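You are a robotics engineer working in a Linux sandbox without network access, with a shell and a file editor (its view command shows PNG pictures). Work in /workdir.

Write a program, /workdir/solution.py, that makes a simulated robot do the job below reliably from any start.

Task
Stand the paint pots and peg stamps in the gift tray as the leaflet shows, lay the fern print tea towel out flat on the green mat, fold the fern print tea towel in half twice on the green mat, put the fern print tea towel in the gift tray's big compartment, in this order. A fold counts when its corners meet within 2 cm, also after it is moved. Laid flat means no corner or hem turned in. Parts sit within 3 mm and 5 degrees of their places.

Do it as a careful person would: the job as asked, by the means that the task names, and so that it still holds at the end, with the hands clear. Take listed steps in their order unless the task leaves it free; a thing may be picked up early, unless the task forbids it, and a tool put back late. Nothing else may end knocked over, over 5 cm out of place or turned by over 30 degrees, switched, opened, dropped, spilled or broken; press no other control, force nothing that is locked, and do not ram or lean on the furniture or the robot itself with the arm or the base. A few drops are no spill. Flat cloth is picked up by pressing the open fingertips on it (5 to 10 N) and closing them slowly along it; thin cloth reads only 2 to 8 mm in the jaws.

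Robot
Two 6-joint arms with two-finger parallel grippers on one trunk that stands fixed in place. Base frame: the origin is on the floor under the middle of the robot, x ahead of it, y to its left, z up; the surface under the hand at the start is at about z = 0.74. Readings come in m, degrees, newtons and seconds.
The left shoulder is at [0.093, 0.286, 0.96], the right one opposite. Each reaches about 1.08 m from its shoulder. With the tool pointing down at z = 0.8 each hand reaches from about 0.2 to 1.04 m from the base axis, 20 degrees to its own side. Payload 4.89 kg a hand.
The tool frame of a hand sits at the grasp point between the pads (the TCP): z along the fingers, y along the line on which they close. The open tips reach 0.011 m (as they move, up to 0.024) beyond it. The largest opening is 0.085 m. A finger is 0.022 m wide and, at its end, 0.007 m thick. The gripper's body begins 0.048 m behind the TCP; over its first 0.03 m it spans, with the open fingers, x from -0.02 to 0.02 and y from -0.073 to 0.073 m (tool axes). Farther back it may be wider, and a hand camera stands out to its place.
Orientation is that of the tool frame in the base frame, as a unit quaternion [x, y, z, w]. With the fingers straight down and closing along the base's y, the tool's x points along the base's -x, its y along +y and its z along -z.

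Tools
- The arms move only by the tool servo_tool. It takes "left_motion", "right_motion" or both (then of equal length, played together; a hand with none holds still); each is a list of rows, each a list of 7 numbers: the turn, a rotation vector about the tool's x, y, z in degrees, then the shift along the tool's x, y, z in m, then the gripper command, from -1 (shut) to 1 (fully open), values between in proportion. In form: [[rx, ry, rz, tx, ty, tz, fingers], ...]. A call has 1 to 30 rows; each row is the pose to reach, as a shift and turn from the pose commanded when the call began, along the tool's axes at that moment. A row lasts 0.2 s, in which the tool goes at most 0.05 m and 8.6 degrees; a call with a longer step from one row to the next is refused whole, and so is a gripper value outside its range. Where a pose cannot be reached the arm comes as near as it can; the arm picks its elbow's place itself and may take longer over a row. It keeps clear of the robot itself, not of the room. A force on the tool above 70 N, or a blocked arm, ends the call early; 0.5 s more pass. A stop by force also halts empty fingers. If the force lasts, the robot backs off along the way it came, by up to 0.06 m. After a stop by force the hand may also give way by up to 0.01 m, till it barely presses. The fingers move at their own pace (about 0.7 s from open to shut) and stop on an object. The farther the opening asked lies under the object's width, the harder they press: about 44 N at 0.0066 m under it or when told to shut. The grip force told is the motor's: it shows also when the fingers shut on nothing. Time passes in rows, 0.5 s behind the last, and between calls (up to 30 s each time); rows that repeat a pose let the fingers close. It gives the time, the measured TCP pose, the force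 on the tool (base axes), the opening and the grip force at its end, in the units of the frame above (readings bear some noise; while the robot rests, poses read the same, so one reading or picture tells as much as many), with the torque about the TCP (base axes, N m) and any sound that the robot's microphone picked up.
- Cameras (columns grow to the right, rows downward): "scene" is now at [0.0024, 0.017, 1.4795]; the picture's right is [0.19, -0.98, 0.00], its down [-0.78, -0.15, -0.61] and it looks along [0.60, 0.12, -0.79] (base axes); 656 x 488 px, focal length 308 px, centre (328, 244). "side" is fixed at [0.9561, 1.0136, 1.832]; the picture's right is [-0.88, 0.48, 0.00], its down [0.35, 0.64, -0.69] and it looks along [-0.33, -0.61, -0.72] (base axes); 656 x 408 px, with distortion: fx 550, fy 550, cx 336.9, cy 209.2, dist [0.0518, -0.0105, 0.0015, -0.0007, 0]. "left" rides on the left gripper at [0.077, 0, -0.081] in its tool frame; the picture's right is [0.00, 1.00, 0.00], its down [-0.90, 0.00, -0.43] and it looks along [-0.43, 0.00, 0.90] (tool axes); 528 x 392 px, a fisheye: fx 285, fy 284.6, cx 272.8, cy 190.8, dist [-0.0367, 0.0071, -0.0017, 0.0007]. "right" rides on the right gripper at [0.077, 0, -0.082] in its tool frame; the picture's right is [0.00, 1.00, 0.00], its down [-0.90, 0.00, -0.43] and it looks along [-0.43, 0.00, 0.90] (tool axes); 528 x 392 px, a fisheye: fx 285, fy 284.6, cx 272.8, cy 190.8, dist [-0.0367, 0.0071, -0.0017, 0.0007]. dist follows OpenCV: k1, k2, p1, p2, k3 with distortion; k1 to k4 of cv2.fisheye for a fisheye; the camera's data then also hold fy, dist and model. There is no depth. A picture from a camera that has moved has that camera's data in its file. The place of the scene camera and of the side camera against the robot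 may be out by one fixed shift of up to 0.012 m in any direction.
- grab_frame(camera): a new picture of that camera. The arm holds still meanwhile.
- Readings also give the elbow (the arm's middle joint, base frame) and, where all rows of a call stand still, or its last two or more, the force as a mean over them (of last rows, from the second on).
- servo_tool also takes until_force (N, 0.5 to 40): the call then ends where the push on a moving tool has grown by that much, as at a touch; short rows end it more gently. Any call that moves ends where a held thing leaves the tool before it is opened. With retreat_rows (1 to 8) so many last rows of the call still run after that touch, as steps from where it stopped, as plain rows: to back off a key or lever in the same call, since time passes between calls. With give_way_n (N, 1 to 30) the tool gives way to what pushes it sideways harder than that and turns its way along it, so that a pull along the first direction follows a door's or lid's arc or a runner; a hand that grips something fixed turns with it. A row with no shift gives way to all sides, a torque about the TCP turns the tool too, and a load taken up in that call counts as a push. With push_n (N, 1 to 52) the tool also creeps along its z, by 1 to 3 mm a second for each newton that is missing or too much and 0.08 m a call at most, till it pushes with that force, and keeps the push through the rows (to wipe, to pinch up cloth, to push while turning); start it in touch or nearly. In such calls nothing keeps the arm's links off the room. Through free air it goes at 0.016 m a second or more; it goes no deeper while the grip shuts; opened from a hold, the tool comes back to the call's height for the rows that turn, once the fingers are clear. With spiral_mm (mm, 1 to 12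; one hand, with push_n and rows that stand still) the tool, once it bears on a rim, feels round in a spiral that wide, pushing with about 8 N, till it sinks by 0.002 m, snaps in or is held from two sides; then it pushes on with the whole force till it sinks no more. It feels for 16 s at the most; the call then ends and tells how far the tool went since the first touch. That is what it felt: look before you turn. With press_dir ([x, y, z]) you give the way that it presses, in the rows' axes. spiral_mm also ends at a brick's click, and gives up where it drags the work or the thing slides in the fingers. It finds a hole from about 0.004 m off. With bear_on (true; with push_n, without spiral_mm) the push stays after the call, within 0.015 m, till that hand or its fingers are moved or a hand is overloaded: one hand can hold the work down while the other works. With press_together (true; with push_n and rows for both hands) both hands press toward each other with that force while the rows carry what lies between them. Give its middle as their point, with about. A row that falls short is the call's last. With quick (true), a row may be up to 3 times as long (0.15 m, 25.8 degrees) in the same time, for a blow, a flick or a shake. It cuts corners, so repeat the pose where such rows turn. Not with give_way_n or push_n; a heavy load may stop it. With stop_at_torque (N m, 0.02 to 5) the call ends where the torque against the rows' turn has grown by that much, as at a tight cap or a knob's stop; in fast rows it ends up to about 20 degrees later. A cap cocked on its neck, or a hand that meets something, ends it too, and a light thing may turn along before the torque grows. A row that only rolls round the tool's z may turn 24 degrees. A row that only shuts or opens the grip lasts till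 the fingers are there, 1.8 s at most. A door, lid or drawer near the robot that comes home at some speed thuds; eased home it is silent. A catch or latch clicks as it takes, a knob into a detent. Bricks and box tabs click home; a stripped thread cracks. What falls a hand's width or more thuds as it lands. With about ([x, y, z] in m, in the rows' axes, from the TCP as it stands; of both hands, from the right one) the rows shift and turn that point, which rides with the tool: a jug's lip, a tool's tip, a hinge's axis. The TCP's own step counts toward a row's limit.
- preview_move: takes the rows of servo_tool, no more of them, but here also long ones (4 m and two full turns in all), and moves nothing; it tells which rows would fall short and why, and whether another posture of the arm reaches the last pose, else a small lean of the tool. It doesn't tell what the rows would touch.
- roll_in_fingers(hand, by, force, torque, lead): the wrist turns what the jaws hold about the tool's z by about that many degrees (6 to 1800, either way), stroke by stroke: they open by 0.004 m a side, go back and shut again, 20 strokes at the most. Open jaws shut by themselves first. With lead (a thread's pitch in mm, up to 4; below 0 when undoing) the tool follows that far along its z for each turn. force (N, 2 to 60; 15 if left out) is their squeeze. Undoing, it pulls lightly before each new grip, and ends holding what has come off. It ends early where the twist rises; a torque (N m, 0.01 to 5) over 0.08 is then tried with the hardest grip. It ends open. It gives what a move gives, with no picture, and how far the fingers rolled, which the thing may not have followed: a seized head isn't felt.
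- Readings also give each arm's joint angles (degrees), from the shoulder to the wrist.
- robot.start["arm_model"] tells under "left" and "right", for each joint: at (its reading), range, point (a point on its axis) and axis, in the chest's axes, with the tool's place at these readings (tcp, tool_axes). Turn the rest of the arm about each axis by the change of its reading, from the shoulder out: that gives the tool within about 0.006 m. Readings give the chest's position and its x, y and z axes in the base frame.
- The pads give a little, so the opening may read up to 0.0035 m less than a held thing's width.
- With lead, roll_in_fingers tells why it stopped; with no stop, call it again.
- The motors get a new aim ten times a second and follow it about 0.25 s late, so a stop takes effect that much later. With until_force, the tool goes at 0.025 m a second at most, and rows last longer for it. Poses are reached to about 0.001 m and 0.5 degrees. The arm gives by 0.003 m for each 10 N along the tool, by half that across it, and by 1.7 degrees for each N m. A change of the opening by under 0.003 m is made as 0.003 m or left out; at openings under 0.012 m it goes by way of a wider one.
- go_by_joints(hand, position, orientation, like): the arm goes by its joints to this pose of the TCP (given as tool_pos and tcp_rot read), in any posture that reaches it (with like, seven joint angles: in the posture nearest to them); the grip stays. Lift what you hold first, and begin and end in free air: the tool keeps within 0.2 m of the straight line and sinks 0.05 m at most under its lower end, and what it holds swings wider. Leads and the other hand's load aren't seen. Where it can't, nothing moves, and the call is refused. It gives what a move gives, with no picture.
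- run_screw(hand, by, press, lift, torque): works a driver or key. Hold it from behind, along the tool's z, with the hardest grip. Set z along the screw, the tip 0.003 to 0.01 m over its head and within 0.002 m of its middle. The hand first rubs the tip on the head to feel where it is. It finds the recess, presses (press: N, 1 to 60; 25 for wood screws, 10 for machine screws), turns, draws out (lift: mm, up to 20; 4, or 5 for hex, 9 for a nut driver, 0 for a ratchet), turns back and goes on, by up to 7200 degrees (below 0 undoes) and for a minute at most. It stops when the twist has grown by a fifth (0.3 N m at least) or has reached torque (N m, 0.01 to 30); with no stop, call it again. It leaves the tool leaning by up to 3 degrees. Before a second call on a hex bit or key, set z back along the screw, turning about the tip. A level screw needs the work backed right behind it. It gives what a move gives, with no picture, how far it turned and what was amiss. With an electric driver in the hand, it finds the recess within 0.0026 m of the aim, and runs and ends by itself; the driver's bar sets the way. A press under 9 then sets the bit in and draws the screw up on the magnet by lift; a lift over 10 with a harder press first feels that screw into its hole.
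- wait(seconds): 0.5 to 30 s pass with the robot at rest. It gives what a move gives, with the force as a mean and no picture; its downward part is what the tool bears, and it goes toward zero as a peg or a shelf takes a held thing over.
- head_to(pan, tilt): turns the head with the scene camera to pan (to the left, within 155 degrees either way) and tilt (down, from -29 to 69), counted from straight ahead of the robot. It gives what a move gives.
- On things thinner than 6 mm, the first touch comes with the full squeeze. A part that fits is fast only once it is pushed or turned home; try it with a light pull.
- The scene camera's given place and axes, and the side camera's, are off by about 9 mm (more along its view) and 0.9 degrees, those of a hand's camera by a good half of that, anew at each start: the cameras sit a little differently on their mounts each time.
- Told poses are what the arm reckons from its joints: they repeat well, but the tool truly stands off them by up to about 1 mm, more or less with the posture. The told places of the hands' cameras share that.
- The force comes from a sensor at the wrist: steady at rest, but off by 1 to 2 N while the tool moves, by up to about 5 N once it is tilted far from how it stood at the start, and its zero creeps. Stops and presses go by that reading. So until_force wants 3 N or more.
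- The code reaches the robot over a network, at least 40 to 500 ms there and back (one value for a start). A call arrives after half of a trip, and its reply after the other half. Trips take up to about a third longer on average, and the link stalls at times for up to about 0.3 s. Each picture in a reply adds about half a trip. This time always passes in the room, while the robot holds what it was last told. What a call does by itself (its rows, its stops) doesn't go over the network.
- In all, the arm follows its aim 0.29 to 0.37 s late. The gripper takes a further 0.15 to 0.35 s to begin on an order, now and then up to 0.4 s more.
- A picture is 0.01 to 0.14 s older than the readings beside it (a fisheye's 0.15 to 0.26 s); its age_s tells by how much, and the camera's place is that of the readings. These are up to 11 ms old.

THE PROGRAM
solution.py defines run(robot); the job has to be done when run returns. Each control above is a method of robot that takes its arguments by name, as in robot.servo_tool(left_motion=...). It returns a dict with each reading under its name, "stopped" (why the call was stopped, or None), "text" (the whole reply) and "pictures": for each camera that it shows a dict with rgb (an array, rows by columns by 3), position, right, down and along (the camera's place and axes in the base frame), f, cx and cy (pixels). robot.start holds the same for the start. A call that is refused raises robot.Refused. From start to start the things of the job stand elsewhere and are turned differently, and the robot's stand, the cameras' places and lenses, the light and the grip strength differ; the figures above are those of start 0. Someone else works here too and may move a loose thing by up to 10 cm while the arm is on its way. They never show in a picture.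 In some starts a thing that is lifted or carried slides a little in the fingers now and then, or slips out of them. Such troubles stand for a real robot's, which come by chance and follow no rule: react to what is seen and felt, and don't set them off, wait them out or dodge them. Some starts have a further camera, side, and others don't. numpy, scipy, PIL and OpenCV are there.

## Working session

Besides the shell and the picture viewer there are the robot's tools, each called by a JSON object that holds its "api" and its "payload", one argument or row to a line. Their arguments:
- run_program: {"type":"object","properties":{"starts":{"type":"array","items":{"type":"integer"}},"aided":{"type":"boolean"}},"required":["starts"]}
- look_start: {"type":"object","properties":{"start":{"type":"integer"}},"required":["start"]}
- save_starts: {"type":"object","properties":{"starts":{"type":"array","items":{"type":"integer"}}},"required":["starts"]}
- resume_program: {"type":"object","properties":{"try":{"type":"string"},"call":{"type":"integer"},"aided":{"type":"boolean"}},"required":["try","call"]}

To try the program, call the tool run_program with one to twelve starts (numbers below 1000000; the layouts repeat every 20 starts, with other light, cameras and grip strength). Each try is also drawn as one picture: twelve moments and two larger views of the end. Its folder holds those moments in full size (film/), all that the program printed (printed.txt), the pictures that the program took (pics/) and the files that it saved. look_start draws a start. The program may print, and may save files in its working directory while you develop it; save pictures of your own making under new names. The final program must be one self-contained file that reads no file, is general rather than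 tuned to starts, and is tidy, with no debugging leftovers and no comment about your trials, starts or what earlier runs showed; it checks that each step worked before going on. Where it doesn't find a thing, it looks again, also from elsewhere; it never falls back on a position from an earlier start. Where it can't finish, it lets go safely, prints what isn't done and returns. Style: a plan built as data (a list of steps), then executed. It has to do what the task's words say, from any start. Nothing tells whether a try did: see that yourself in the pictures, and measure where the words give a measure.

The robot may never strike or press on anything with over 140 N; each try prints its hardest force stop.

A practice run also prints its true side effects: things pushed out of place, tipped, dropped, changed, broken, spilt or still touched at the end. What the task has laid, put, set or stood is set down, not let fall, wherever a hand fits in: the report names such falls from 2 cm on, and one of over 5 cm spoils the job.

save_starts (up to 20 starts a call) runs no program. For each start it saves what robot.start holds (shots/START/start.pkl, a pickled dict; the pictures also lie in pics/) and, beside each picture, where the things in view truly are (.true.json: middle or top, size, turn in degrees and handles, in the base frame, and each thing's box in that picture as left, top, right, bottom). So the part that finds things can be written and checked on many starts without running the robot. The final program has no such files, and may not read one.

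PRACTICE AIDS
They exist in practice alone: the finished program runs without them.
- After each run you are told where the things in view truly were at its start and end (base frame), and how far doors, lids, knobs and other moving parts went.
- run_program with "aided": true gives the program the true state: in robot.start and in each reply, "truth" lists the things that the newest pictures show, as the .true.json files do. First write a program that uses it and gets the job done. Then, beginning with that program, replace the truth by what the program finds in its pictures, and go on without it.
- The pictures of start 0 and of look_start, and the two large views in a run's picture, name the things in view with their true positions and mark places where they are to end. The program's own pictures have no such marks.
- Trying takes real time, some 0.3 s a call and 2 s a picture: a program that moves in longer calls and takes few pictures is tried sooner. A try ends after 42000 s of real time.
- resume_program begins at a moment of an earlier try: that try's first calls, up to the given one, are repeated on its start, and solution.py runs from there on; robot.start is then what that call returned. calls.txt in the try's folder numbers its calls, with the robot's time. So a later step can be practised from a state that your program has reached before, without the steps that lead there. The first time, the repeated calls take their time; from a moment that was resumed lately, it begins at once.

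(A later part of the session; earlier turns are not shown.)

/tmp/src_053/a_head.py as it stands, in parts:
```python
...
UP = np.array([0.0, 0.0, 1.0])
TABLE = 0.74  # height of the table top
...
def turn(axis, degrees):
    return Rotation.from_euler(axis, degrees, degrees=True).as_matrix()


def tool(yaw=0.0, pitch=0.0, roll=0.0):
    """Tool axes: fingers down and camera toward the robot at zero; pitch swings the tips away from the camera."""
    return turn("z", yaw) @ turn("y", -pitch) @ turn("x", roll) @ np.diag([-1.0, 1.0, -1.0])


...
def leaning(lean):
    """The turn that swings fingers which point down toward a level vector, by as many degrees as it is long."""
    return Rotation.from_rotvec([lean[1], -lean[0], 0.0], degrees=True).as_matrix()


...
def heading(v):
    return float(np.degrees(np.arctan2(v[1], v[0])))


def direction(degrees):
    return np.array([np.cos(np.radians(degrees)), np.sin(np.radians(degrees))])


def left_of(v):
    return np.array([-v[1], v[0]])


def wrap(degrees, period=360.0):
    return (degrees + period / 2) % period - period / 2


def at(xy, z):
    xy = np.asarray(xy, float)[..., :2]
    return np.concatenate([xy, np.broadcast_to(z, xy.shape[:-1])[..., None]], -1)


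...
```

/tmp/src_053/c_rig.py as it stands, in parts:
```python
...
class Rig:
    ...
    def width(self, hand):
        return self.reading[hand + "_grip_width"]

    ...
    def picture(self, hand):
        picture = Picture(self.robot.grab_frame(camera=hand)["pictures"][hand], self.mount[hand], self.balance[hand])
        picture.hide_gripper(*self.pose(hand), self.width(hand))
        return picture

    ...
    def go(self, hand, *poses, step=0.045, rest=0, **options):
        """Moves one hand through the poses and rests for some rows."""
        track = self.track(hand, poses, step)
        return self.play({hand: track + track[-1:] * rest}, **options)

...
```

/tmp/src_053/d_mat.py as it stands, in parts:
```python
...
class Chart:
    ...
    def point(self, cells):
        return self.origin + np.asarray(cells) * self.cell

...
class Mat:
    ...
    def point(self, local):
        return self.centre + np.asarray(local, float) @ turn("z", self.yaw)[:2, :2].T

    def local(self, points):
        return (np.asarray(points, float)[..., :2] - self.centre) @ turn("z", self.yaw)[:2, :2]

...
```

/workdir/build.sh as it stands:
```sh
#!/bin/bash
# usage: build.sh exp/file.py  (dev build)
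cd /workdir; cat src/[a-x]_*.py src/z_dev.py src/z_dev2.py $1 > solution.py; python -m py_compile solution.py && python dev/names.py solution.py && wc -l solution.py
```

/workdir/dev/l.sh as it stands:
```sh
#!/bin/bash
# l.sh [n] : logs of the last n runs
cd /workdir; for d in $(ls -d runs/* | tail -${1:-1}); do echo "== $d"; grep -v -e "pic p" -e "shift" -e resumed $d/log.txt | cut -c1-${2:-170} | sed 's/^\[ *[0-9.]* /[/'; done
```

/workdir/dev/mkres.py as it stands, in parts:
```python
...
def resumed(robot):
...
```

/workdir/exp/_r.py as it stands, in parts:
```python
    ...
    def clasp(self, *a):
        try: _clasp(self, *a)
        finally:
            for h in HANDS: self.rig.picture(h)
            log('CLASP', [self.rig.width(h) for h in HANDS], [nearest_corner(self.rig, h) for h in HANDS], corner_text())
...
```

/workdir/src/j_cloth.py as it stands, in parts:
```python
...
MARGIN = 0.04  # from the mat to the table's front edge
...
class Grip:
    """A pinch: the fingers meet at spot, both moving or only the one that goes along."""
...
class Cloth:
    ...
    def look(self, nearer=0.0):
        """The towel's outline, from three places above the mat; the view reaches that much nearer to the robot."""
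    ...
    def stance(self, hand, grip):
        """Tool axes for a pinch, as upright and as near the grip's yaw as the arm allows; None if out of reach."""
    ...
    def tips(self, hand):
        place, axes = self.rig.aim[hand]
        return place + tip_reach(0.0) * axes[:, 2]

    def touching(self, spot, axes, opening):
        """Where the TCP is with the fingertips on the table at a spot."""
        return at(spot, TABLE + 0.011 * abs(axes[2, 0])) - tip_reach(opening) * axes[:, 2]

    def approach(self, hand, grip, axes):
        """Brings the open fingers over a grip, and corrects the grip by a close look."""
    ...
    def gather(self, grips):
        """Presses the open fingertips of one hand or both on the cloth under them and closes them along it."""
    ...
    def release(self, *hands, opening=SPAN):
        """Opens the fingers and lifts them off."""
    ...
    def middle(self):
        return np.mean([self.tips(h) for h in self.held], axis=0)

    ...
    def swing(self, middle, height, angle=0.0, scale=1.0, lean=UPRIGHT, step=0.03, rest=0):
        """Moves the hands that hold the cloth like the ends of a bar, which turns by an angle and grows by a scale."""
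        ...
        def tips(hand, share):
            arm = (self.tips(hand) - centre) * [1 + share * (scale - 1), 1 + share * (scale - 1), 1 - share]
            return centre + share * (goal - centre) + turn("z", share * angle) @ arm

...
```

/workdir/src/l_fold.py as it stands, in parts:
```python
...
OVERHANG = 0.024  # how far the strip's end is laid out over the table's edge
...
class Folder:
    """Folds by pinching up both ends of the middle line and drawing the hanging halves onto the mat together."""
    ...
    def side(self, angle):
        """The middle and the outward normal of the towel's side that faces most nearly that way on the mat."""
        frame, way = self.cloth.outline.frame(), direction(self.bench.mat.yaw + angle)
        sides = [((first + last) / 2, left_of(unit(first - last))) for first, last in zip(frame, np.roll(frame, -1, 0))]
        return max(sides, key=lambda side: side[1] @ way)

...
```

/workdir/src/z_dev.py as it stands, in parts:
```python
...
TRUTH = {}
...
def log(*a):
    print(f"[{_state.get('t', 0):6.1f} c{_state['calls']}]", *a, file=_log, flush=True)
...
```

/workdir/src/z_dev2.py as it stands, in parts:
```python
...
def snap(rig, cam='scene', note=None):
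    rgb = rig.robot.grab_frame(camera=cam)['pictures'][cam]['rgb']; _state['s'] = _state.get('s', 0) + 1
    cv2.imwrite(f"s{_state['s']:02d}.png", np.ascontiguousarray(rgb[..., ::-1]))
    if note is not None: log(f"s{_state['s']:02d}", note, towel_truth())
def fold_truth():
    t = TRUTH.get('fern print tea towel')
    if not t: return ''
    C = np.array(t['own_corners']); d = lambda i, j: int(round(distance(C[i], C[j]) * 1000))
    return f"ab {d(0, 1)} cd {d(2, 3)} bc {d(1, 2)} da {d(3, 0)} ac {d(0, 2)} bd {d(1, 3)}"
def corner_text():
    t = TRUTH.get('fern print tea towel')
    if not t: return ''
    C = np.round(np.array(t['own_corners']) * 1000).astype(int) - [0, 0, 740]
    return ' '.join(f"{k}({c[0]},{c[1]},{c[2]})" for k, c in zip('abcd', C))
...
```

{"api": "resume_program", "payload": {
  "try": "032_start0",
  "call": 141,
  "aided": true
}}

```text
start 0: the program ran to its end; ended at 471 s after 109 calls; force stops 0; side effects: none; picture: runs/060_start0/film.png
truly, at the start (base frame, m): gift tray middle [0.612, 0.49, 0.754], turned -98.0 degrees; teal fabric paint pot middle [0.612, -0.24, 0.771], turned -87.0 degrees; yellow fabric paint pot middle [0.47, -0.307, 0.771], turned 51.0 degrees; pink fabric paint pot middle [0.711, -0.329, 0.771], turned -5.0 degrees; blue fabric paint pot middle [0.679, -0.273, 0.771], turned -115.0 degrees; green peg stamp middle [0.555, -0.323, 0.771], turned 93.0 degrees; red peg stamp middle [0.611, -0.309, 0.771], turned 152.0 degrees; black peg stamp middle [0.55, -0.244, 0.771], turned 173.0 degrees; fern print tea towel middle [0.574, -0.001, 0.761], its own corners [[0.685, 0.059, 0.75], [0.612, -0.033, 0.741], [0.479, -0.048, 0.741], [0.48, 0.116, 0.744]], 24% lying open; green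 mat top [0.575, 0.07, 0.74], turned -90.0 degrees; gift tray's big compartment top [0.552, 0.498, 0.745], turned -98.0 degrees; small parts board middle [0.584, -0.282, 0.744], turned -87.0 degrees; gift set leaflet middle [0.902, 0.068, 0.873], turned -89.0 degrees
truly, at the end (base frame, m): gift tray middle [0.612, 0.49, 0.754], turned -98.0 degrees; teal fabric paint pot middle [0.612, -0.24, 0.771], turned -87.0 degrees; yellow fabric paint pot middle [0.47, -0.307, 0.771], turned 51.0 degrees; pink fabric paint pot middle [0.711, -0.329, 0.771], turned -5.0 degrees; blue fabric paint pot middle [0.679, -0.273, 0.771], turned -115.0 degrees; green peg stamp middle [0.555, -0.323, 0.771], turned 93.0 degrees; red peg stamp middle [0.611, -0.309, 0.771], turned 152.0 degrees; black peg stamp middle [0.55, -0.244, 0.771], turned 173.0 degrees; fern print tea towel middle [0.553, 0.5, 0.749], its own corners [[0.607, 0.397, 0.753], [0.6, 0.372, 0.747], [0.604, 0.376, 0.746], [0.602, 0.399, 0.758]], 27% lying open; green mat top [0.575, 0.07, 0.74], turned -90.0 degrees; gift tray's big compartment top [0.552, 0.498, 0.745], turned -98.0 degrees; small parts board middle [0.584, -0.282, 0.744], turned -87.0 degrees
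ab 433 cd 432 bc 4 da 7 ac 431 bd 434
ab 6 cd 11 bc 5 da 7 ac 9 bd 11
ab 27 cd 26 bc 6 da 7 ac 22 bd 29
t 470.7 real 887
```

```bash
cd /workdir && dev/l.sh 1 200 | tail -n +19
```

```text
[c45] s14 release tip [742.4 -69.3  76.4] [26.4, 26.4] a(325,75,-5) b(758,74,1) c(756,70,1) d(324,71,-11)
[c53] o02 area 0.51 [0.5, 0.5, 0.5, 0.9] [154. 440.] T [[325, 75, 735], [758, 74, 741], [756, 70, 741], [324, 71, 729]] open 0.51 top 0.749 sides [433, 4, 432, 7]
[c53] FOLD ab 433 cd 432 bc 4 da 7 ac 431 bd 434 [148.4 151.2 437.2 437.2] [4.3 1.3 7.5 4.3] a(325,75,-5) b(758,74,1) c(756,70,1) d(324,71,-11)
[c58] CLASP [0.0032, 0.0025] ['d [5, 0, -22]', 'd [-125, 2, -22]'] a(328,71,26) b(753,74,1) c(752,71,1) d(329,67,23)
[c60] s15 swing tip [266.8  61.9  12. ] [2.9, 2.5] a(257,71,35) b(676,72,1) c(675,69,1) d(257,67,32)
[c62] s16 swing tip [363.   62.4 109.3] [2.9, 2.5] a(357,72,133) b(676,72,1) c(675,69,1) d(357,67,131)
[c64] s17 swing tip [458.2  62.4 174.3] [2.9, 2.5] a(459,71,198) b(676,72,1) c(675,69,1) d(458,67,197)
[c66] s18 swing tip [553.7  62.4  98. ] [2.9, 2.5] a(561,71,121) b(676,72,1) c(675,69,1) d(559,67,120)
[c68] s19 swing tip [614.9  62.5  40.8] [2.9, 2.5] a(626,72,62) b(676,72,1) c(675,69,1) d(625,67,62)
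[c70] s20 swing tip [649.4  62.5  17.9] [2.9, 2.5] a(662,72,38) b(676,72,1) c(675,69,1) d(661,67,38)
[c73] s21 release tip [684.4  62.7  78.6] [30.0, 30.4] a(677,75,7) b(676,74,1) c(675,69,1) d(675,71,12)
[c81] o03 area 0.26 [0.6, 0.6, 0.7, 0.9] [153. 221.] T [[677, 75, 747], [676, 74, 741], [675, 69, 741], [675, 71, 752]] open 0.25 top 0.757 sides [6, 5, 11, 7]
[c81] FOLD ab 6 cd 11 bc 5 da 7 ac 9 bd 11 [150.1 151.4 218.  220.1] [3.5 1.2 3.3 4.5] a(677,75,7) b(676,74,1) c(675,69,1) d(675,71,12)
[c85]    stop: stopped in row 5 (left hand): touch  ([0.4447, 0.0045, 0.7716], [-0.5, -1.1, 0.3], 0.0336)
[c88] s22 swing tip [505.6   4.6 102.4] [4.0, 30.4] a(643,75,10) b(656,73,1) c(654,69,1) d(641,71,14)
[c90] s23 swing tip [587.7   4.8 275. ] [4.0, 30.4] a(589,67,83) b(564,53,58) c(563,55,60) d(599,65,85)
[c92] s24 swing tip [529.5 334.7 274.9] [4.0, 30.4] a(586,303,85) b(567,320,54) c(572,327,57) d(581,299,88)
[c94] s25 swing tip [529.6 334.9 212.9] [4.0, 30.4] a(587,306,23) b(570,329,1) c(576,335,2) d(581,302,26)
[c96] s26 swing tip [541.2 416.3 202.3] [4.0, 30.4] a(597,349,23) b(584,348,1) c(596,351,4) d(592,346,26)
[c98] s27 swing tip [547.4 460.9 175.5] [4.0, 30.4] a(601,346,29) b(595,344,1) c(601,346,6) d(595,344,33)
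[c100] s28 swing tip [553.  501.6 120.2] [4.0, 30.4] a(606,348,36) b(601,341,4) c(605,342,6) d(601,349,38)
[c102] s29 swing tip [556.1 524.   69. ] [4.0, 30.4] a(608,364,40) b(601,339,23) c(607,342,24) d(603,367,43)
[c104] s30 swing tip [565.6 591.   20. ] [4.0, 30.4] a(607,397,13) b(600,372,7) c(604,376,6) d(602,399,18)
[c107] s31 release tip [569.8 620.3  83.5] [19.9, 30.4] a(607,397,13) b(600,372,7) c(604,376,6) d(602,399,18)
[c109] FOLD ab 27 cd 26 bc 6 da 7 ac 22 bd 29 [150.1 151.4 218.  220.1] [3.5 1.2 3.3 4.5] a(607,397,13) b(600,372,7) c(604,376,6) d(602,399,18)
```

```bash
cd /workdir && cat dev/mkres.py; sed -n 1,200p src/z_dev2.py | cut -c1-220; sed -n 218,226p runs/060_start0/calls.txt; cat src/c_rig.py
```

```text
# mkres.py run:call ... -> exp/res.py (what a resumed program needs)
import sys, json, pickle, glob, re, os
R={}
old='/workdir/exp/res.json'
if os.path.exists(old): R=json.load(open(old))
for a in sys.argv[1:]:
    run,call=a.split(':'); d='/workdir/runs/'+run
    t=[l.split()[1] for l in open(d+'/calls.txt') if l.split()[0]==call][0]
    s=int(re.search(r'start(\d+)',run).group(1))
    st=pickle.load(open(f'/workdir/shots/{s%20}/start.pkl','rb'))
    o=json.load(open(sorted(glob.glob(d+'/o*.json'))[0]))
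    m={h:json.load(open(sorted(glob.glob(d+f'/p*_{h}.json'))[-1])) for h in ('left','right')}
    R[t]=dict(name=a,mat=o['mat'],mount={h:m[h]['mount'] for h in m},balance={h:m[h]['balance'] for h in m},arm_model=st['arm_model'])
json.dump(R,open(old,'w'))
open('/workdir/exp/res.py','w').write('RES = '+repr(R)+'''
def resumed(robot):
    t = robot.start['t']; key = min(RES, key=lambda k: abs(float(k) - t)); R = RES[key]
    spy = Spy(robot); start = dict(robot.start)
    if 'left_tool_pos' not in start: start = dict(robot.wait(seconds=0.5))
    start['arm_model'] = R['arm_model']; spy.start = start
    bench = Bench(spy); rig = bench.rig; bench.mat = Mat(*R['mat'], TABLE); cloth = Cloth(bench)
    for h in HANDS:
        rig.mount[h] = np.array(R['mount'][h]); rig.balance[h] = np.array(R['balance'][h])
        if rig.width(h) < 0.02: cloth.held[h] = Grip([0, 0], [0, 1], [1, 0], yaw=yaw_of(rig.aim[h][1])); rig.opening[h] = 0.0
        else: rig.opening[h] = rig.width(h)
    log('resumed', R['name'], t, cloth.held)
    return R['name'], bench, rig, cloth
''')
print({k:v['name'] for k,v in R.items()})
def draw_outline(o, pictures, name, marks=()):
    ims = [o.chart.view(p, p.rgb, TABLE) for p in pictures]
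    im = np.ascontiguousarray(ims[0][..., ::-1]).copy()
    clear = o.chart.view(pictures[0], pictures[0].clear.astype(np.float32), TABLE) > 0.99
    for p, i in list(zip(pictures, ims))[1:]:
        c = o.chart.view(p, p.clear.astype(np.float32), TABLE) > 0.99
        im[c & ~clear] = i[..., ::-1][c & ~clear]; clear |= c
    im = np.ascontiguousarray(im.transpose(1, 0, 2)[::-1, ::-1]); H, W = im.shape[:2]
    def px(p):
        c = o.chart.index(p); return int(round(W - 1 - c[1])), int(round(H - 1 - c[0]))
    for p, h in zip(o.points, o.heights):
        cv2.circle(im, px(p), 1, (255, 0, 0) if h < 0.004 else (0, 255, 255) if h < 0.008 else (0, 128, 255) if h < 0.015 else (0, 0, 255), -1)
    for c in o.corners:
        if c.flaw < 5:
            cv2.circle(im, px(c.tip), 3, (255, 0, 255), -1)
            cv2.putText(im, f'{c.flaw:.1f}', px(c.tip - 0.012 * c.inward), 0, 0.5, (255, 255, 255), 1, cv2.LINE_AA)
    t = TRUTH.get('fern print tea towel')
    for k, c in enumerate(t['own_corners'] if t else []):
        cv2.drawMarker(im, px(np.array(c[:2])), (0, 0, 0), cv2.MARKER_TILTED_CROSS, 9, 1)
        cv2.putText(im, f"{'abcd'[k]}{(c[2] - .74) * 1000:.0f}", px(np.array(c[:2]) + [-0.012, 0]), 0, 0.45, (0, 0, 160), 1, cv2.LINE_AA)
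    for m in marks: cv2.drawMarker(im, px(m), (0, 0, 255), cv2.MARKER_CROSS, 12, 2)
    cv2.putText(im, f'area {o.area / LONG / SHORT:.2f}', (W - 110, 14), 0, 0.5, (0, 0, 0), 1, cv2.LINE_AA)
    cv2.imwrite(name, im)
def towel_truth():
    t = TRUTH.get('fern print tea towel')
    if not t: return ''
    C = np.array(t['own_corners'])
    return f"T {np.round(C * 1000).astype(int).tolist()} open {t['lies_open']} top {t['top_z']} sides {np.round(np.linalg.norm(C - np.roll(C, -1, 0), axis=1) * 1000).astype(int).tolist()}"
_outline_init = Outline.__init__
def _spy_outline(self, pictures, mat, *a):
    _outline_init(self, pictures, mat, *a); _state['o'] = _state.get('o', 0) + 1; _state['outline'] = self
    name = f"o{_state['o']:02d}"; draw_outline(self, pictures, name + '.png')
    _json.dump(dict(pics=[p.name for p in pictures], mat=[mat.centre.tolist(), mat.yaw, mat.half.tolist()]), open(name + '.json', 'w'))
    log(name, f'area {self.area / LONG / SHORT:.2f}', [round(c.flaw, 1) for c in self.corners[:4]], np.round(np.array(cv2.minAreaRect(self.points.astype(np.float32))[1]) * 1000), towel_truth())
Outline.__init__ = _spy_outline
trace(Cloth, 'trail', 'lay_out', 'smooth_out', 'put_down')
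_shift = Outline.shift
def _spy_shift(self, *a):
    r = _shift(self, *a); log('   shift', None if r is None else r * 1000); return r
Outline.shift = _spy_shift
def nearest_corner(rig, hand):
    t = TRUTH.get('fern print tea towel')
    if not t: return ''
    p, a = rig.pose(hand); C = (np.array(t['own_corners']) - p) @ a * 1000 - [0, 0, 23.5]; k = np.linalg.norm(C, axis=1).argmin()
    return f"{'abcd'[k]} {C[k].round().astype(int).tolist()}"
_pinch = Cloth.pinch
def _spy_pinch(self, grips):
    name = f"o{_state['o']:02d}.png"; im = cv2.imread(name); o = _state['outline']; H, W = im.shape[:2]
    def px(p):
        c = o.chart.index(p); return int(round(W - 1 - c[1])), int(round(H - 1 - c[0]))
    for hand, grip in grips.items():
        for s in (-1, 1):
            m = grip.start + s * (grip.span / 2 + 0.003) * grip.along
            cv2.line(im, px(m - 0.011 * left_of(grip.along)), px(m + 0.011 * left_of(grip.along)), (0, 160, 0) if hand == 'left' else (160, 0, 160), 3)
    cv2.imwrite(name, im); t = _state['t']
    try: _pinch(self, grips)
    finally:
        if TRUTH: self.rig.picture(sorted(grips)[0])
        for hand, grip in grips.items(): log('pinch', hand, grip.spot * 1000, 'yaw %.0f' % yaw_of(self.rig.aim[hand][1]), 'tilt %.0f' % np.degrees(np.arccos(min(1, -self.rig.aim[hand][1][2, 2]))), 'w', self.rig.width(han
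Cloth.pinch = _spy_pinch
_stretch = Cloth.stretch
def _spy_stretch(self, longest):
    d = distance(self.tips('left'), self.tips('right')); _stretch(self, longest)
    log('stretch %.3f -> %.3f of %.3f' % (d, distance(self.tips('left'), self.tips('right')), longest), [self.rig.width(h) for h in HANDS], [nearest_corner(self.rig, h) for h in HANDS] if TRUTH and snap(self.rig) is None
Cloth.stretch = _spy_stretch
_check = Cloth.check
def _spy_check(self, stopped):
    try: _check(self, stopped)
    except Trouble as e: log('   CHECK', e, {h: (self.rig.width(h), (self.rig.pose(h)[0] * 1000).round().tolist()) for h in self.held}, str(stopped)[:80]); raise
Cloth.check = _spy_check
def guarded(f):
    def run(robot):
        import traceback
        try: f(robot)
        except Exception: log(traceback.format_exc()); print('CRASH', traceback.format_exc().strip().split('\n')[-1])
        print('t', _state.get('t'), 'real', round(_time.time() - _state['t0']))
    return run
def snap(rig, cam='scene', note=None):
    rgb = rig.robot.grab_frame(camera=cam)['pictures'][cam]['rgb']; _state['s'] = _state.get('s', 0) + 1
    cv2.imwrite(f"s{_state['s']:02d}.png", np.ascontiguousarray(rgb[..., ::-1]))
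    if note is not None: log(f"s{_state['s']:02d}", note, towel_truth())
def fold_truth():
    t = TRUTH.get('fern print tea towel')
    if not t: return ''
    C = np.array(t['own_corners']); d = lambda i, j: int(round(distance(C[i], C[j]) * 1000))
    return f"ab {d(0, 1)} cd {d(2, 3)} bc {d(1, 2)} da {d(3, 0)} ac {d(0, 2)} bd {d(1, 3)}"
def corner_text():
    t = TRUTH.get('fern print tea towel')
    if not t: return ''
    C = np.round(np.array(t['own_corners']) * 1000).astype(int) - [0, 0, 740]
    return ' '.join(f"{k}({c[0]},{c[1]},{c[2]})" for k, c in zip('abcd', C))
def spy_swings(*cams):
    _swing, _release = Cloth.swing, Cloth.release
    def note(self, what):
        for cam in cams: snap(self.rig, cam)
        log(f"s{_state['s']:02d}", what, 'tip', (self.tips('left') - TABLE * UP) * 1000, [round(self.rig.width(h) * 1000, 1) for h in HANDS], corner_text())
    def swing(self, *a, **k): _swing(self, *a, **k); note(self, 'swing')
    def release(self, *a, **k): _release(self, *a, **k); note(self, 'release')
    Cloth.swing, Cloth.release = swing, release
218 417.4 s grab_frame
219 419.5 s servo_tool
220 419.9 s grab_frame
221 422.1 s servo_tool
222 422.3 s grab_frame
223 426.6 s servo_tool
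224 426.8 s grab_frame
225 428.3 s servo_tool
226 430.3 s servo_tool
# ---------------------------------------------------------------- the robot

class Arm:
    """Kinematics of one arm, to tell beforehand which poses it reaches."""

    def __init__(self, model, chest):
        self.chest = np.array(chest, float)
        self.moving = [i for i, axis in enumerate(model["axis"]) if np.any(axis)]
        self.zero = np.array(model["at"], float)[self.moving]
        self.limits = np.array(model["range"], float)[self.moving]
        self.points = np.array(model["point"], float)[self.moving]
        self.axes = np.array([unit(model["axis"][i]) for i in self.moving])
        self.tcp = np.array(model["tcp"], float)
        self.tool_axes = Rotation.from_matrix(np.array(model["tool_axes"], float).T).as_matrix()

    def forward(self, angles):
        turns = Rotation.from_rotvec(self.axes * (angles - self.zero)[:, None], degrees=True).as_matrix()
        axes, shift, joints, lines = np.eye(3), self.chest, [], []
        for point, axis, step in zip(self.points, self.axes, turns):
            joints.append(axes @ point + shift)
            lines.append(axes @ axis)
            axes = axes @ step
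            shift = joints[-1] - axes @ point
        return axes @ self.tcp + shift, axes @ self.tool_axes, np.array(joints), np.array(lines)

    def solve(self, place, axes, seed):
        """Joint angles for a pose in the posture of seed, or None."""
        angles = np.array(seed, float)
        for _ in range(60):
            tcp, tool_axes, joints, lines = self.forward(angles)
            error = np.r_[place - tcp, 0.3 * Rotation.from_matrix(axes @ tool_axes.T).as_rotvec()]
            if np.linalg.norm(error) < 3e-4:
                return angles
            jacobian = np.r_[np.cross(lines, tcp - joints).T, 0.3 * lines.T]
            step = np.degrees(np.linalg.solve(jacobian.T @ jacobian + 1e-4 * np.eye(6), jacobian.T @ error))
            angles += step * min(1.0, 20 / np.abs(step).max())
        return None

    def room(self, angles):
        """Degrees left before a joint's end, a stretched elbow or a straight wrist."""
        if angles is None:
            return -90.0
        ends = np.minimum(angles - self.limits[:, 0], self.limits[:, 1] - angles).min()
        return float(min(ends, angles[2] - 12, angles[4] - 15, 165 - angles[4]))


class Rig:
    """Moves the hands to poses in the base frame and takes pictures."""

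    def __init__(self, robot):
        self.robot = robot
        self.reading = robot.start
        self.arms = {h: Arm(robot.start["arm_model"][h], robot.start["chest position"]) for h in HANDS}
        self.aim = {h: self.pose(h) for h in HANDS}
        self.opening = {h: WIDE for h in HANDS}
        self.mount = {h: np.zeros(6) for h in HANDS}
        self.balance = {h: np.ones(3) for h in HANDS}

    def pose(self, hand):
        return (np.array(self.reading[hand + "_tool_pos"], float),
                Rotation.from_quat(self.reading[hand + "_tcp_rot"]).as_matrix())

    def width(self, hand):
        return self.reading[hand + "_grip_width"]

    def torque(self, hand, lever):
        """The torque on the tool about a point that lies by lever from the TCP."""
        return np.array(self.reading[hand + "_wrist_torque"]) - np.cross(lever, self.reading[hand + "_wrist_force"])

    def room(self, hand, place, axes):
        arm = self.arms[hand]
        return arm.room(arm.solve(np.asarray(place, float), axes, arm.zero))

    def picture(self, hand):
        picture = Picture(self.robot.grab_frame(camera=hand)["pictures"][hand], self.mount[hand], self.balance[hand])
        picture.hide_gripper(*self.pose(hand), self.width(hand))
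        return picture

    def play(self, tracks, **options):
        """Sends each hand through its list of (place, axes, opening); gives why it stopped, or None."""
        length = max(len(track) for track in tracks.values())
        tracks = {h: track + track[-1:] * (length - len(track)) for h, track in tracks.items()}
        for first in range(0, length, 30):
            motions = {}
            for hand, track in tracks.items():
                origin, frame = self.aim[hand]
                motions[hand + "_motion"] = [
                    np.r_[Rotation.from_matrix(frame.T @ axes).as_rotvec(degrees=True), frame.T @ (place - origin),
                          np.clip(2 * opening / WIDE - 1, -1, 1)].tolist()
                    for place, axes, opening in track[first:first + 30]]
            try:
                self.reading = self.robot.servo_tool(**motions, **options)
            except self.robot.Refused as refusal:
                raise Trouble(f"a move was refused ({refusal})") from refusal
            stopped = self.reading["stopped"]
            for hand, track in tracks.items():
                place, axes, self.opening[hand] = track[first:first + 30][-1]
                if not stopped and "push_n" not in options and distance(self.pose(hand)[0], place) > 0.012:
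                    stopped = "fell short"
            for hand, track in tracks.items():
                self.follow(hand, *track[first:first + 30][-1][:2], bool(stopped or "push_n" in options))
            if stopped:
                return stopped
        return None

    def follow(self, hand, place, axes, cut_short):
        """Keeps the record of the commanded pose, from which rows count, in line with the readings."""
        now, now_axes = self.pose(hand)
        twist = Rotation.from_matrix(axes.T @ now_axes).as_rotvec()
        twist_share = 1.0 if np.linalg.norm(twist) > np.radians(1.2) else 0.0 if cut_short else 0.25
        share = 1.0 if cut_short or distance(now, place) > 0.002 else 0.25
        self.aim[hand] = (place + share * (now - place), axes @ Rotation.from_rotvec(twist_share * twist).as_matrix())

    def track(self, hand, poses, step=0.045, rows=1):
        """Rows along straight legs through (place, axes, opening) poses; None keeps a value."""
        (place, axes), opening, track = self.aim[hand], self.opening[hand], []
        for pose in poses:
            pose = tuple(pose) + (None,) * (3 - len(pose))
            goal = place if pose[0] is None else np.asarray(pose[0], float)
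            goal_axes = axes if pose[1] is None else pose[1]
            opening = opening if pose[2] is None else pose[2]
            angle = 10 * Rotation.from_matrix(axes.T @ between(axes, goal_axes, 0.1)).magnitude()
            count = int(max(rows, np.ceil(distance(goal, place) / step), np.ceil(angle / 0.135)))
            track += [(place + (goal - place) * k / count, between(axes, goal_axes, k / count), opening)
                      for k in range(1, count + 1)]
            place, axes = goal, goal_axes
        return track

    def go(self, hand, *poses, step=0.045, rest=0, **options):
        """Moves one hand through the poses and rests for some rows."""
        track = self.track(hand, poses, step)
        return self.play({hand: track + track[-1:] * rest}, **options)

    def grip(self, hand, opening):
        return self.go(hand, (None, None, opening))

    def rise(self, hand, z, **options):
        place = self.aim[hand][0]
        return self.go(hand, (at(place, z),), **options) if place[2] < z - 0.001 else None

    def move(self, step=0.045, rest=0, options=None, **goals):
        """Moves the hands together, each to a (place, axes, opening), and rests for some rows."""
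        rows = max(len(self.track(h, [goal], step)) for h, goal in goals.items())
        tracks = {h: self.track(h, [goal], step, rows) for h, goal in goals.items()}
        return self.play({h: t + t[-1:] * rest for h, t in tracks.items()}, **(options or {}))
```

```bash
cd /workdir && python dev/mkres.py 060_start0:222 >/dev/null && cat > exp/r17.py <<'E'
def hang(cloth, f, what):
    rig = cloth.rig; crease, outward = f.crease, f.outward; depth = 0.205
    rig.picture('left'); snap(rig, 'side'); log(what, 'gripped', rig.width('left'), 'tip', (cloth.tips('left') - TABLE * UP) * 1000, corner_text())
    cloth.swing(cloth.middle()[:2] - 0.15 * depth * outward, 0.5 * depth, step=0.02); snap(rig, 'side'); rig.picture('left')
    cloth.swing(cloth.middle()[:2] - 0.4 * depth * outward, depth + 0.07, step=0.02, rest=3); snap(rig, 'side')
    C = np.array(TRUTH['fern print tea towel']['own_corners']); L = np.linalg.norm(C - cloth.tips('left'), axis=1) * 1000
    log(what, 'hangs', rig.width('left'), L.round(), fold_truth(), corner_text()); print(what, rig.width('left'), L.round(), fold_truth())
def start(robot):
    name, bench, rig, cloth = resumed(robot); f = Folder(cloth); cloth.look(); f.crease, f.outward = f.side(180)
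    log('crease', f.crease * 1000, corner_text())
    return bench, rig, cloth, f
def pin(cloth, f, tilt, s, span=0.034):
    grip = Grip(f.crease - s * f.outward, -f.outward, -f.outward, span=span)
    axes = leaning(-tilt * f.outward) @ tool(wrap(heading(f.outward) - 90))
    cloth.approach('left', grip, axes); cloth.gather({'left': grip})
E
cat dev/x.sh; dev/x.sh r17 'bench, rig, cloth, f = start(robot); pin(cloth, f, 12, 0.018); hang(cloth, f, "pin12")'
```

```text
#!/bin/bash
# x.sh file 'call text' : build a resume experiment
cd /workdir; (cat exp/res.py exp/$1.py; printf '@guarded\ndef run(robot):\n    %s\n' "$2") > exp/_r.py; ./build.sh exp/_r.py
ATTR? outline min 545
2255 solution.py
```

{"api": "resume_program", "payload": {
  "try": "060_start0",
  "call": 222,
  "aided": true
}}

```text
start 0: the program ran to its end; ended at 452 s after 14 calls; force stops 0; side effects: none; picture: runs/061_start0/film.png
truly, at the start (base frame, m): gift tray middle [0.612, 0.49, 0.754], turned -98.0 degrees; teal fabric paint pot middle [0.612, -0.24, 0.771], turned -87.0 degrees; yellow fabric paint pot middle [0.47, -0.307, 0.771], turned 51.0 degrees; pink fabric paint pot middle [0.711, -0.329, 0.771], turned -5.0 degrees; blue fabric paint pot middle [0.679, -0.273, 0.771], turned -115.0 degrees; green peg stamp middle [0.555, -0.323, 0.771], turned 93.0 degrees; red peg stamp middle [0.611, -0.309, 0.771], turned 152.0 degrees; black peg stamp middle [0.55, -0.244, 0.771], turned 173.0 degrees; fern print tea towel middle [0.574, -0.001, 0.761], its own corners [[0.685, 0.059, 0.75], [0.612, -0.033, 0.741], [0.479, -0.048, 0.741], [0.48, 0.116, 0.744]], 24% lying open; green mat top [0.575, 0.07, 0.74], turned -90.0 degrees; gift tray's big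 compartment top [0.552, 0.498, 0.745], turned -98.0 degrees; small parts board middle [0.584, -0.282, 0.744], turned -87.0 degrees; gift set leaflet middle [0.902, 0.068, 0.873], turned -89.0 degrees
truly, at the end (base frame, m): gift tray middle [0.612, 0.49, 0.754], turned -98.0 degrees; teal fabric paint pot middle [0.612, -0.24, 0.771], turned -87.0 degrees; yellow fabric paint pot middle [0.47, -0.307, 0.771], turned 51.0 degrees; pink fabric paint pot middle [0.711, -0.329, 0.771], turned -5.0 degrees; blue fabric paint pot middle [0.679, -0.273, 0.771], turned -115.0 degrees; green peg stamp middle [0.555, -0.323, 0.771], turned 93.0 degrees; red peg stamp middle [0.611, -0.309, 0.771], turned 152.0 degrees; black peg stamp middle [0.55, -0.244, 0.771], turned 173.0 degrees; fern print tea towel middle [0.559, 0.003, 0.743], its own corners [[0.666, 0.071, 0.747], [0.666, 0.07, 0.741], [0.665, 0.066, 0.741], [0.662, 0.068, 0.751]], 27% lying open; green mat top [0.575, 0.07, 0.74], turned -90.0 degrees; gift tray's big compartment top [0.552, 0.498, 0.745], turned -98.0 degrees; small parts board middle [0.584, -0.282, 0.744], turned -87.0 degrees; gift set leaflet middle [0.902, 0.068, 0.873], turned -89.0 degrees
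CRASH <run_path>.Trouble: the fingers didn't get hold of the towel
t 451.8 real 673
```

```bash
cd /workdir; dev/l.sh 1 200
```

```text
== runs/061_start0
[c6] o01 area 0.26 [0.6, 0.8, 0.9, 0.9] [153. 221.] T [[677, 75, 747], [676, 74, 741], [675, 69, 741], [675, 71, 752]] open 0.25 top 0.757 sides [6, 5, 11, 7]
[c6] crease [458.5   3.5] a(677,75,7) b(676,74,1) c(675,69,1) d(675,71,12)
[c10]    stop: stopped in row 4 (left hand): touch  ([0.4545, 0.0057, 0.7668], [-0.4, -0.9, 0.3], 0.034)
[c14] Traceback (most recent call last):
  File "solution.py", line 2199, in run
    try: f(robot)
         ~^^^^^^^
  File "solution.py", line 2255, in run
    bench, rig, cloth, f = start(robot); pin(cloth, f, 12, 0.018); hang(cloth, f, "pin12")
                                         ~~~^^^^^^^^^^^^^^^^^^^^^
  File "solution.py", line 2252, in pin
    cloth.approach('left', grip, axes); cloth.gather({'left': grip})
                                        ~~~~~~~~~~~~^^^^^^^^^^^^^^^^
  File "solution.py", line 1555, in gather
    raise Trouble("the fingers didn't get hold of the towel")
<run_path>.Trouble: the fingers didn't get hold of the towel
```

```bash
cd /workdir && cat >> exp/r17.py <<'E'
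def drag(cloth, f, force, back=0.04):
    rig, mat = cloth.rig, cloth.bench.mat; way = direction(mat.yaw)
    grip = Grip(f.crease - back * f.outward, left_of(f.outward), -f.outward, True, span=0.075)
    axes = cloth.stance('left', grip); cloth.approach('left', grip, axes)
    place = cloth.touching(grip.start, axes, grip.span)
    rig.go('left', (place + 0.025 * UP,)); rig.go('left', (place,), step=0.005, until_force=4)
    rig.go('left', (None,), rest=1, push_n=force)
    edge = mat.point([-mat.half[0] - MARGIN, mat.local(grip.spot)[1]])
    goal = edge + (back - OVERHANG) * way
    r = rig.go('left', (at(goal, rig.aim['left'][0][2]), turn('z', wrap(heading(-way) - heading(f.outward))) @ axes), step=0.008, rest=1, push_n=force)
    snap(rig, 'side'); rig.picture('left'); log('dragged', r, rig.reading['left_wrist_force'], corner_text())
    cloth.release('left', opening=grip.span); rig.picture('left'); log('released', fold_truth(), corner_text())
    cloth.clasp({'left': edge}, way); f.outward = -way
E
dev/x.sh r17 'bench, rig, cloth, f = start(robot); drag(cloth, f, 5); hang(cloth, f, "drag5")'
```

```text
ATTR? outline min 545
2268 solution.py
```

{"api": "resume_program", "payload": {
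  "try": "060_start0",
  "call": 222,
  "aided": true
}}

```text
start 0: the program ran to its end; ended at 473 s after 26 calls; force stops 0; side effects: gift towel is still touched; picture: runs/062_start0/film.png
truly, at the start (base frame, m): gift tray middle [0.612, 0.49, 0.754], turned -98.0 degrees; teal fabric paint pot middle [0.612, -0.24, 0.771], turned -87.0 degrees; yellow fabric paint pot middle [0.47, -0.307, 0.771], turned 51.0 degrees; pink fabric paint pot middle [0.711, -0.329, 0.771], turned -5.0 degrees; blue fabric paint pot middle [0.679, -0.273, 0.771], turned -115.0 degrees; green peg stamp middle [0.555, -0.323, 0.771], turned 93.0 degrees; red peg stamp middle [0.611, -0.309, 0.771], turned 152.0 degrees; black peg stamp middle [0.55, -0.244, 0.771], turned 173.0 degrees; fern print tea towel middle [0.574, -0.001, 0.761], its own corners [[0.685, 0.059, 0.75], [0.612, -0.033, 0.741], [0.479, -0.048, 0.741], [0.48, 0.116, 0.744]], 24% lying open; green mat top [0.575, 0.07, 0.74], turned -90.0 degrees; gift tray's big compartment top [0.552, 0.498, 0.745], turned -98.0 degrees; small parts board middle [0.584, -0.282, 0.744], turned -87.0 degrees; gift set leaflet middle [0.902, 0.068, 0.873], turned -89.0 degrees
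truly, at the end (base frame, m): gift tray middle [0.612, 0.49, 0.754], turned -98.0 degrees; teal fabric paint pot middle [0.612, -0.24, 0.771], turned -87.0 degrees; yellow fabric paint pot middle [0.47, -0.307, 0.771], turned 51.0 degrees; pink fabric paint pot middle [0.711, -0.329, 0.771], turned -5.0 degrees; blue fabric paint pot middle [0.679, -0.273, 0.771], turned -115.0 degrees; green peg stamp middle [0.555, -0.323, 0.771], turned 93.0 degrees; red peg stamp middle [0.611, -0.309, 0.771], turned 152.0 degrees; black peg stamp middle [0.55, -0.244, 0.771], turned 173.0 degrees; fern print tea towel middle [0.453, 0.008, 0.926], its own corners [[0.451, 0.072, 0.821], [0.43, 0.059, 0.82], [0.427, 0.063, 0.822], [0.456, 0.068, 0.826]], 6% lying open; green mat top [0.575, 0.07, 0.74], turned -90.0 degrees; gift tray's big compartment top [0.552, 0.498, 0.745], turned -98.0 degrees; small parts board middle [0.584, -0.282, 0.744], turned -87.0 degrees
drag5 0.0044 [206. 204. 203. 199.] ab 24 cd 28 bc 4 da 9 ac 24 bd 27
t 472.7 real 265
```

```bash
cd /workdir; dev/l.sh 1 200
```

```text
== runs/062_start0
[c6] o01 area 0.26 [0.7, 0.8, 0.8, 0.8] [153. 221.] T [[677, 75, 747], [676, 74, 741], [675, 69, 741], [675, 71, 752]] open 0.25 top 0.757 sides [6, 5, 11, 7]
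[c6] crease [457.9   4.1] a(677,75,7) b(676,74,1) c(675,69,1) d(675,71,12)
[c10]    stop: stopped in row 6 (left hand): touch  ([0.4996, 0.0042, 0.7581], [-0.2, 0.5, 2.0], 0.0752)
[c14] dragged None [2.1, -0.8, 5.7] a(540,75,7) b(540,74,1) c(539,69,1) d(539,71,12)
[c17] released ab 6 cd 11 bc 5 da 7 ac 9 bd 12 a(540,75,7) b(540,74,1) c(539,69,1) d(538,71,12)
[c21] drag5 gripped 0.0068 tip [342.7   4.4   3.9] a(534,74,7) b(535,73,1) c(533,69,1) d(531,71,11)
[c26] drag5 hangs 0.0044 [206. 204. 203. 199.] ab 24 cd 28 bc 4 da 9 ac 24 bd 27 a(458,73,81) b(437,62,80) c(435,65,82) d(463,68,86)
```

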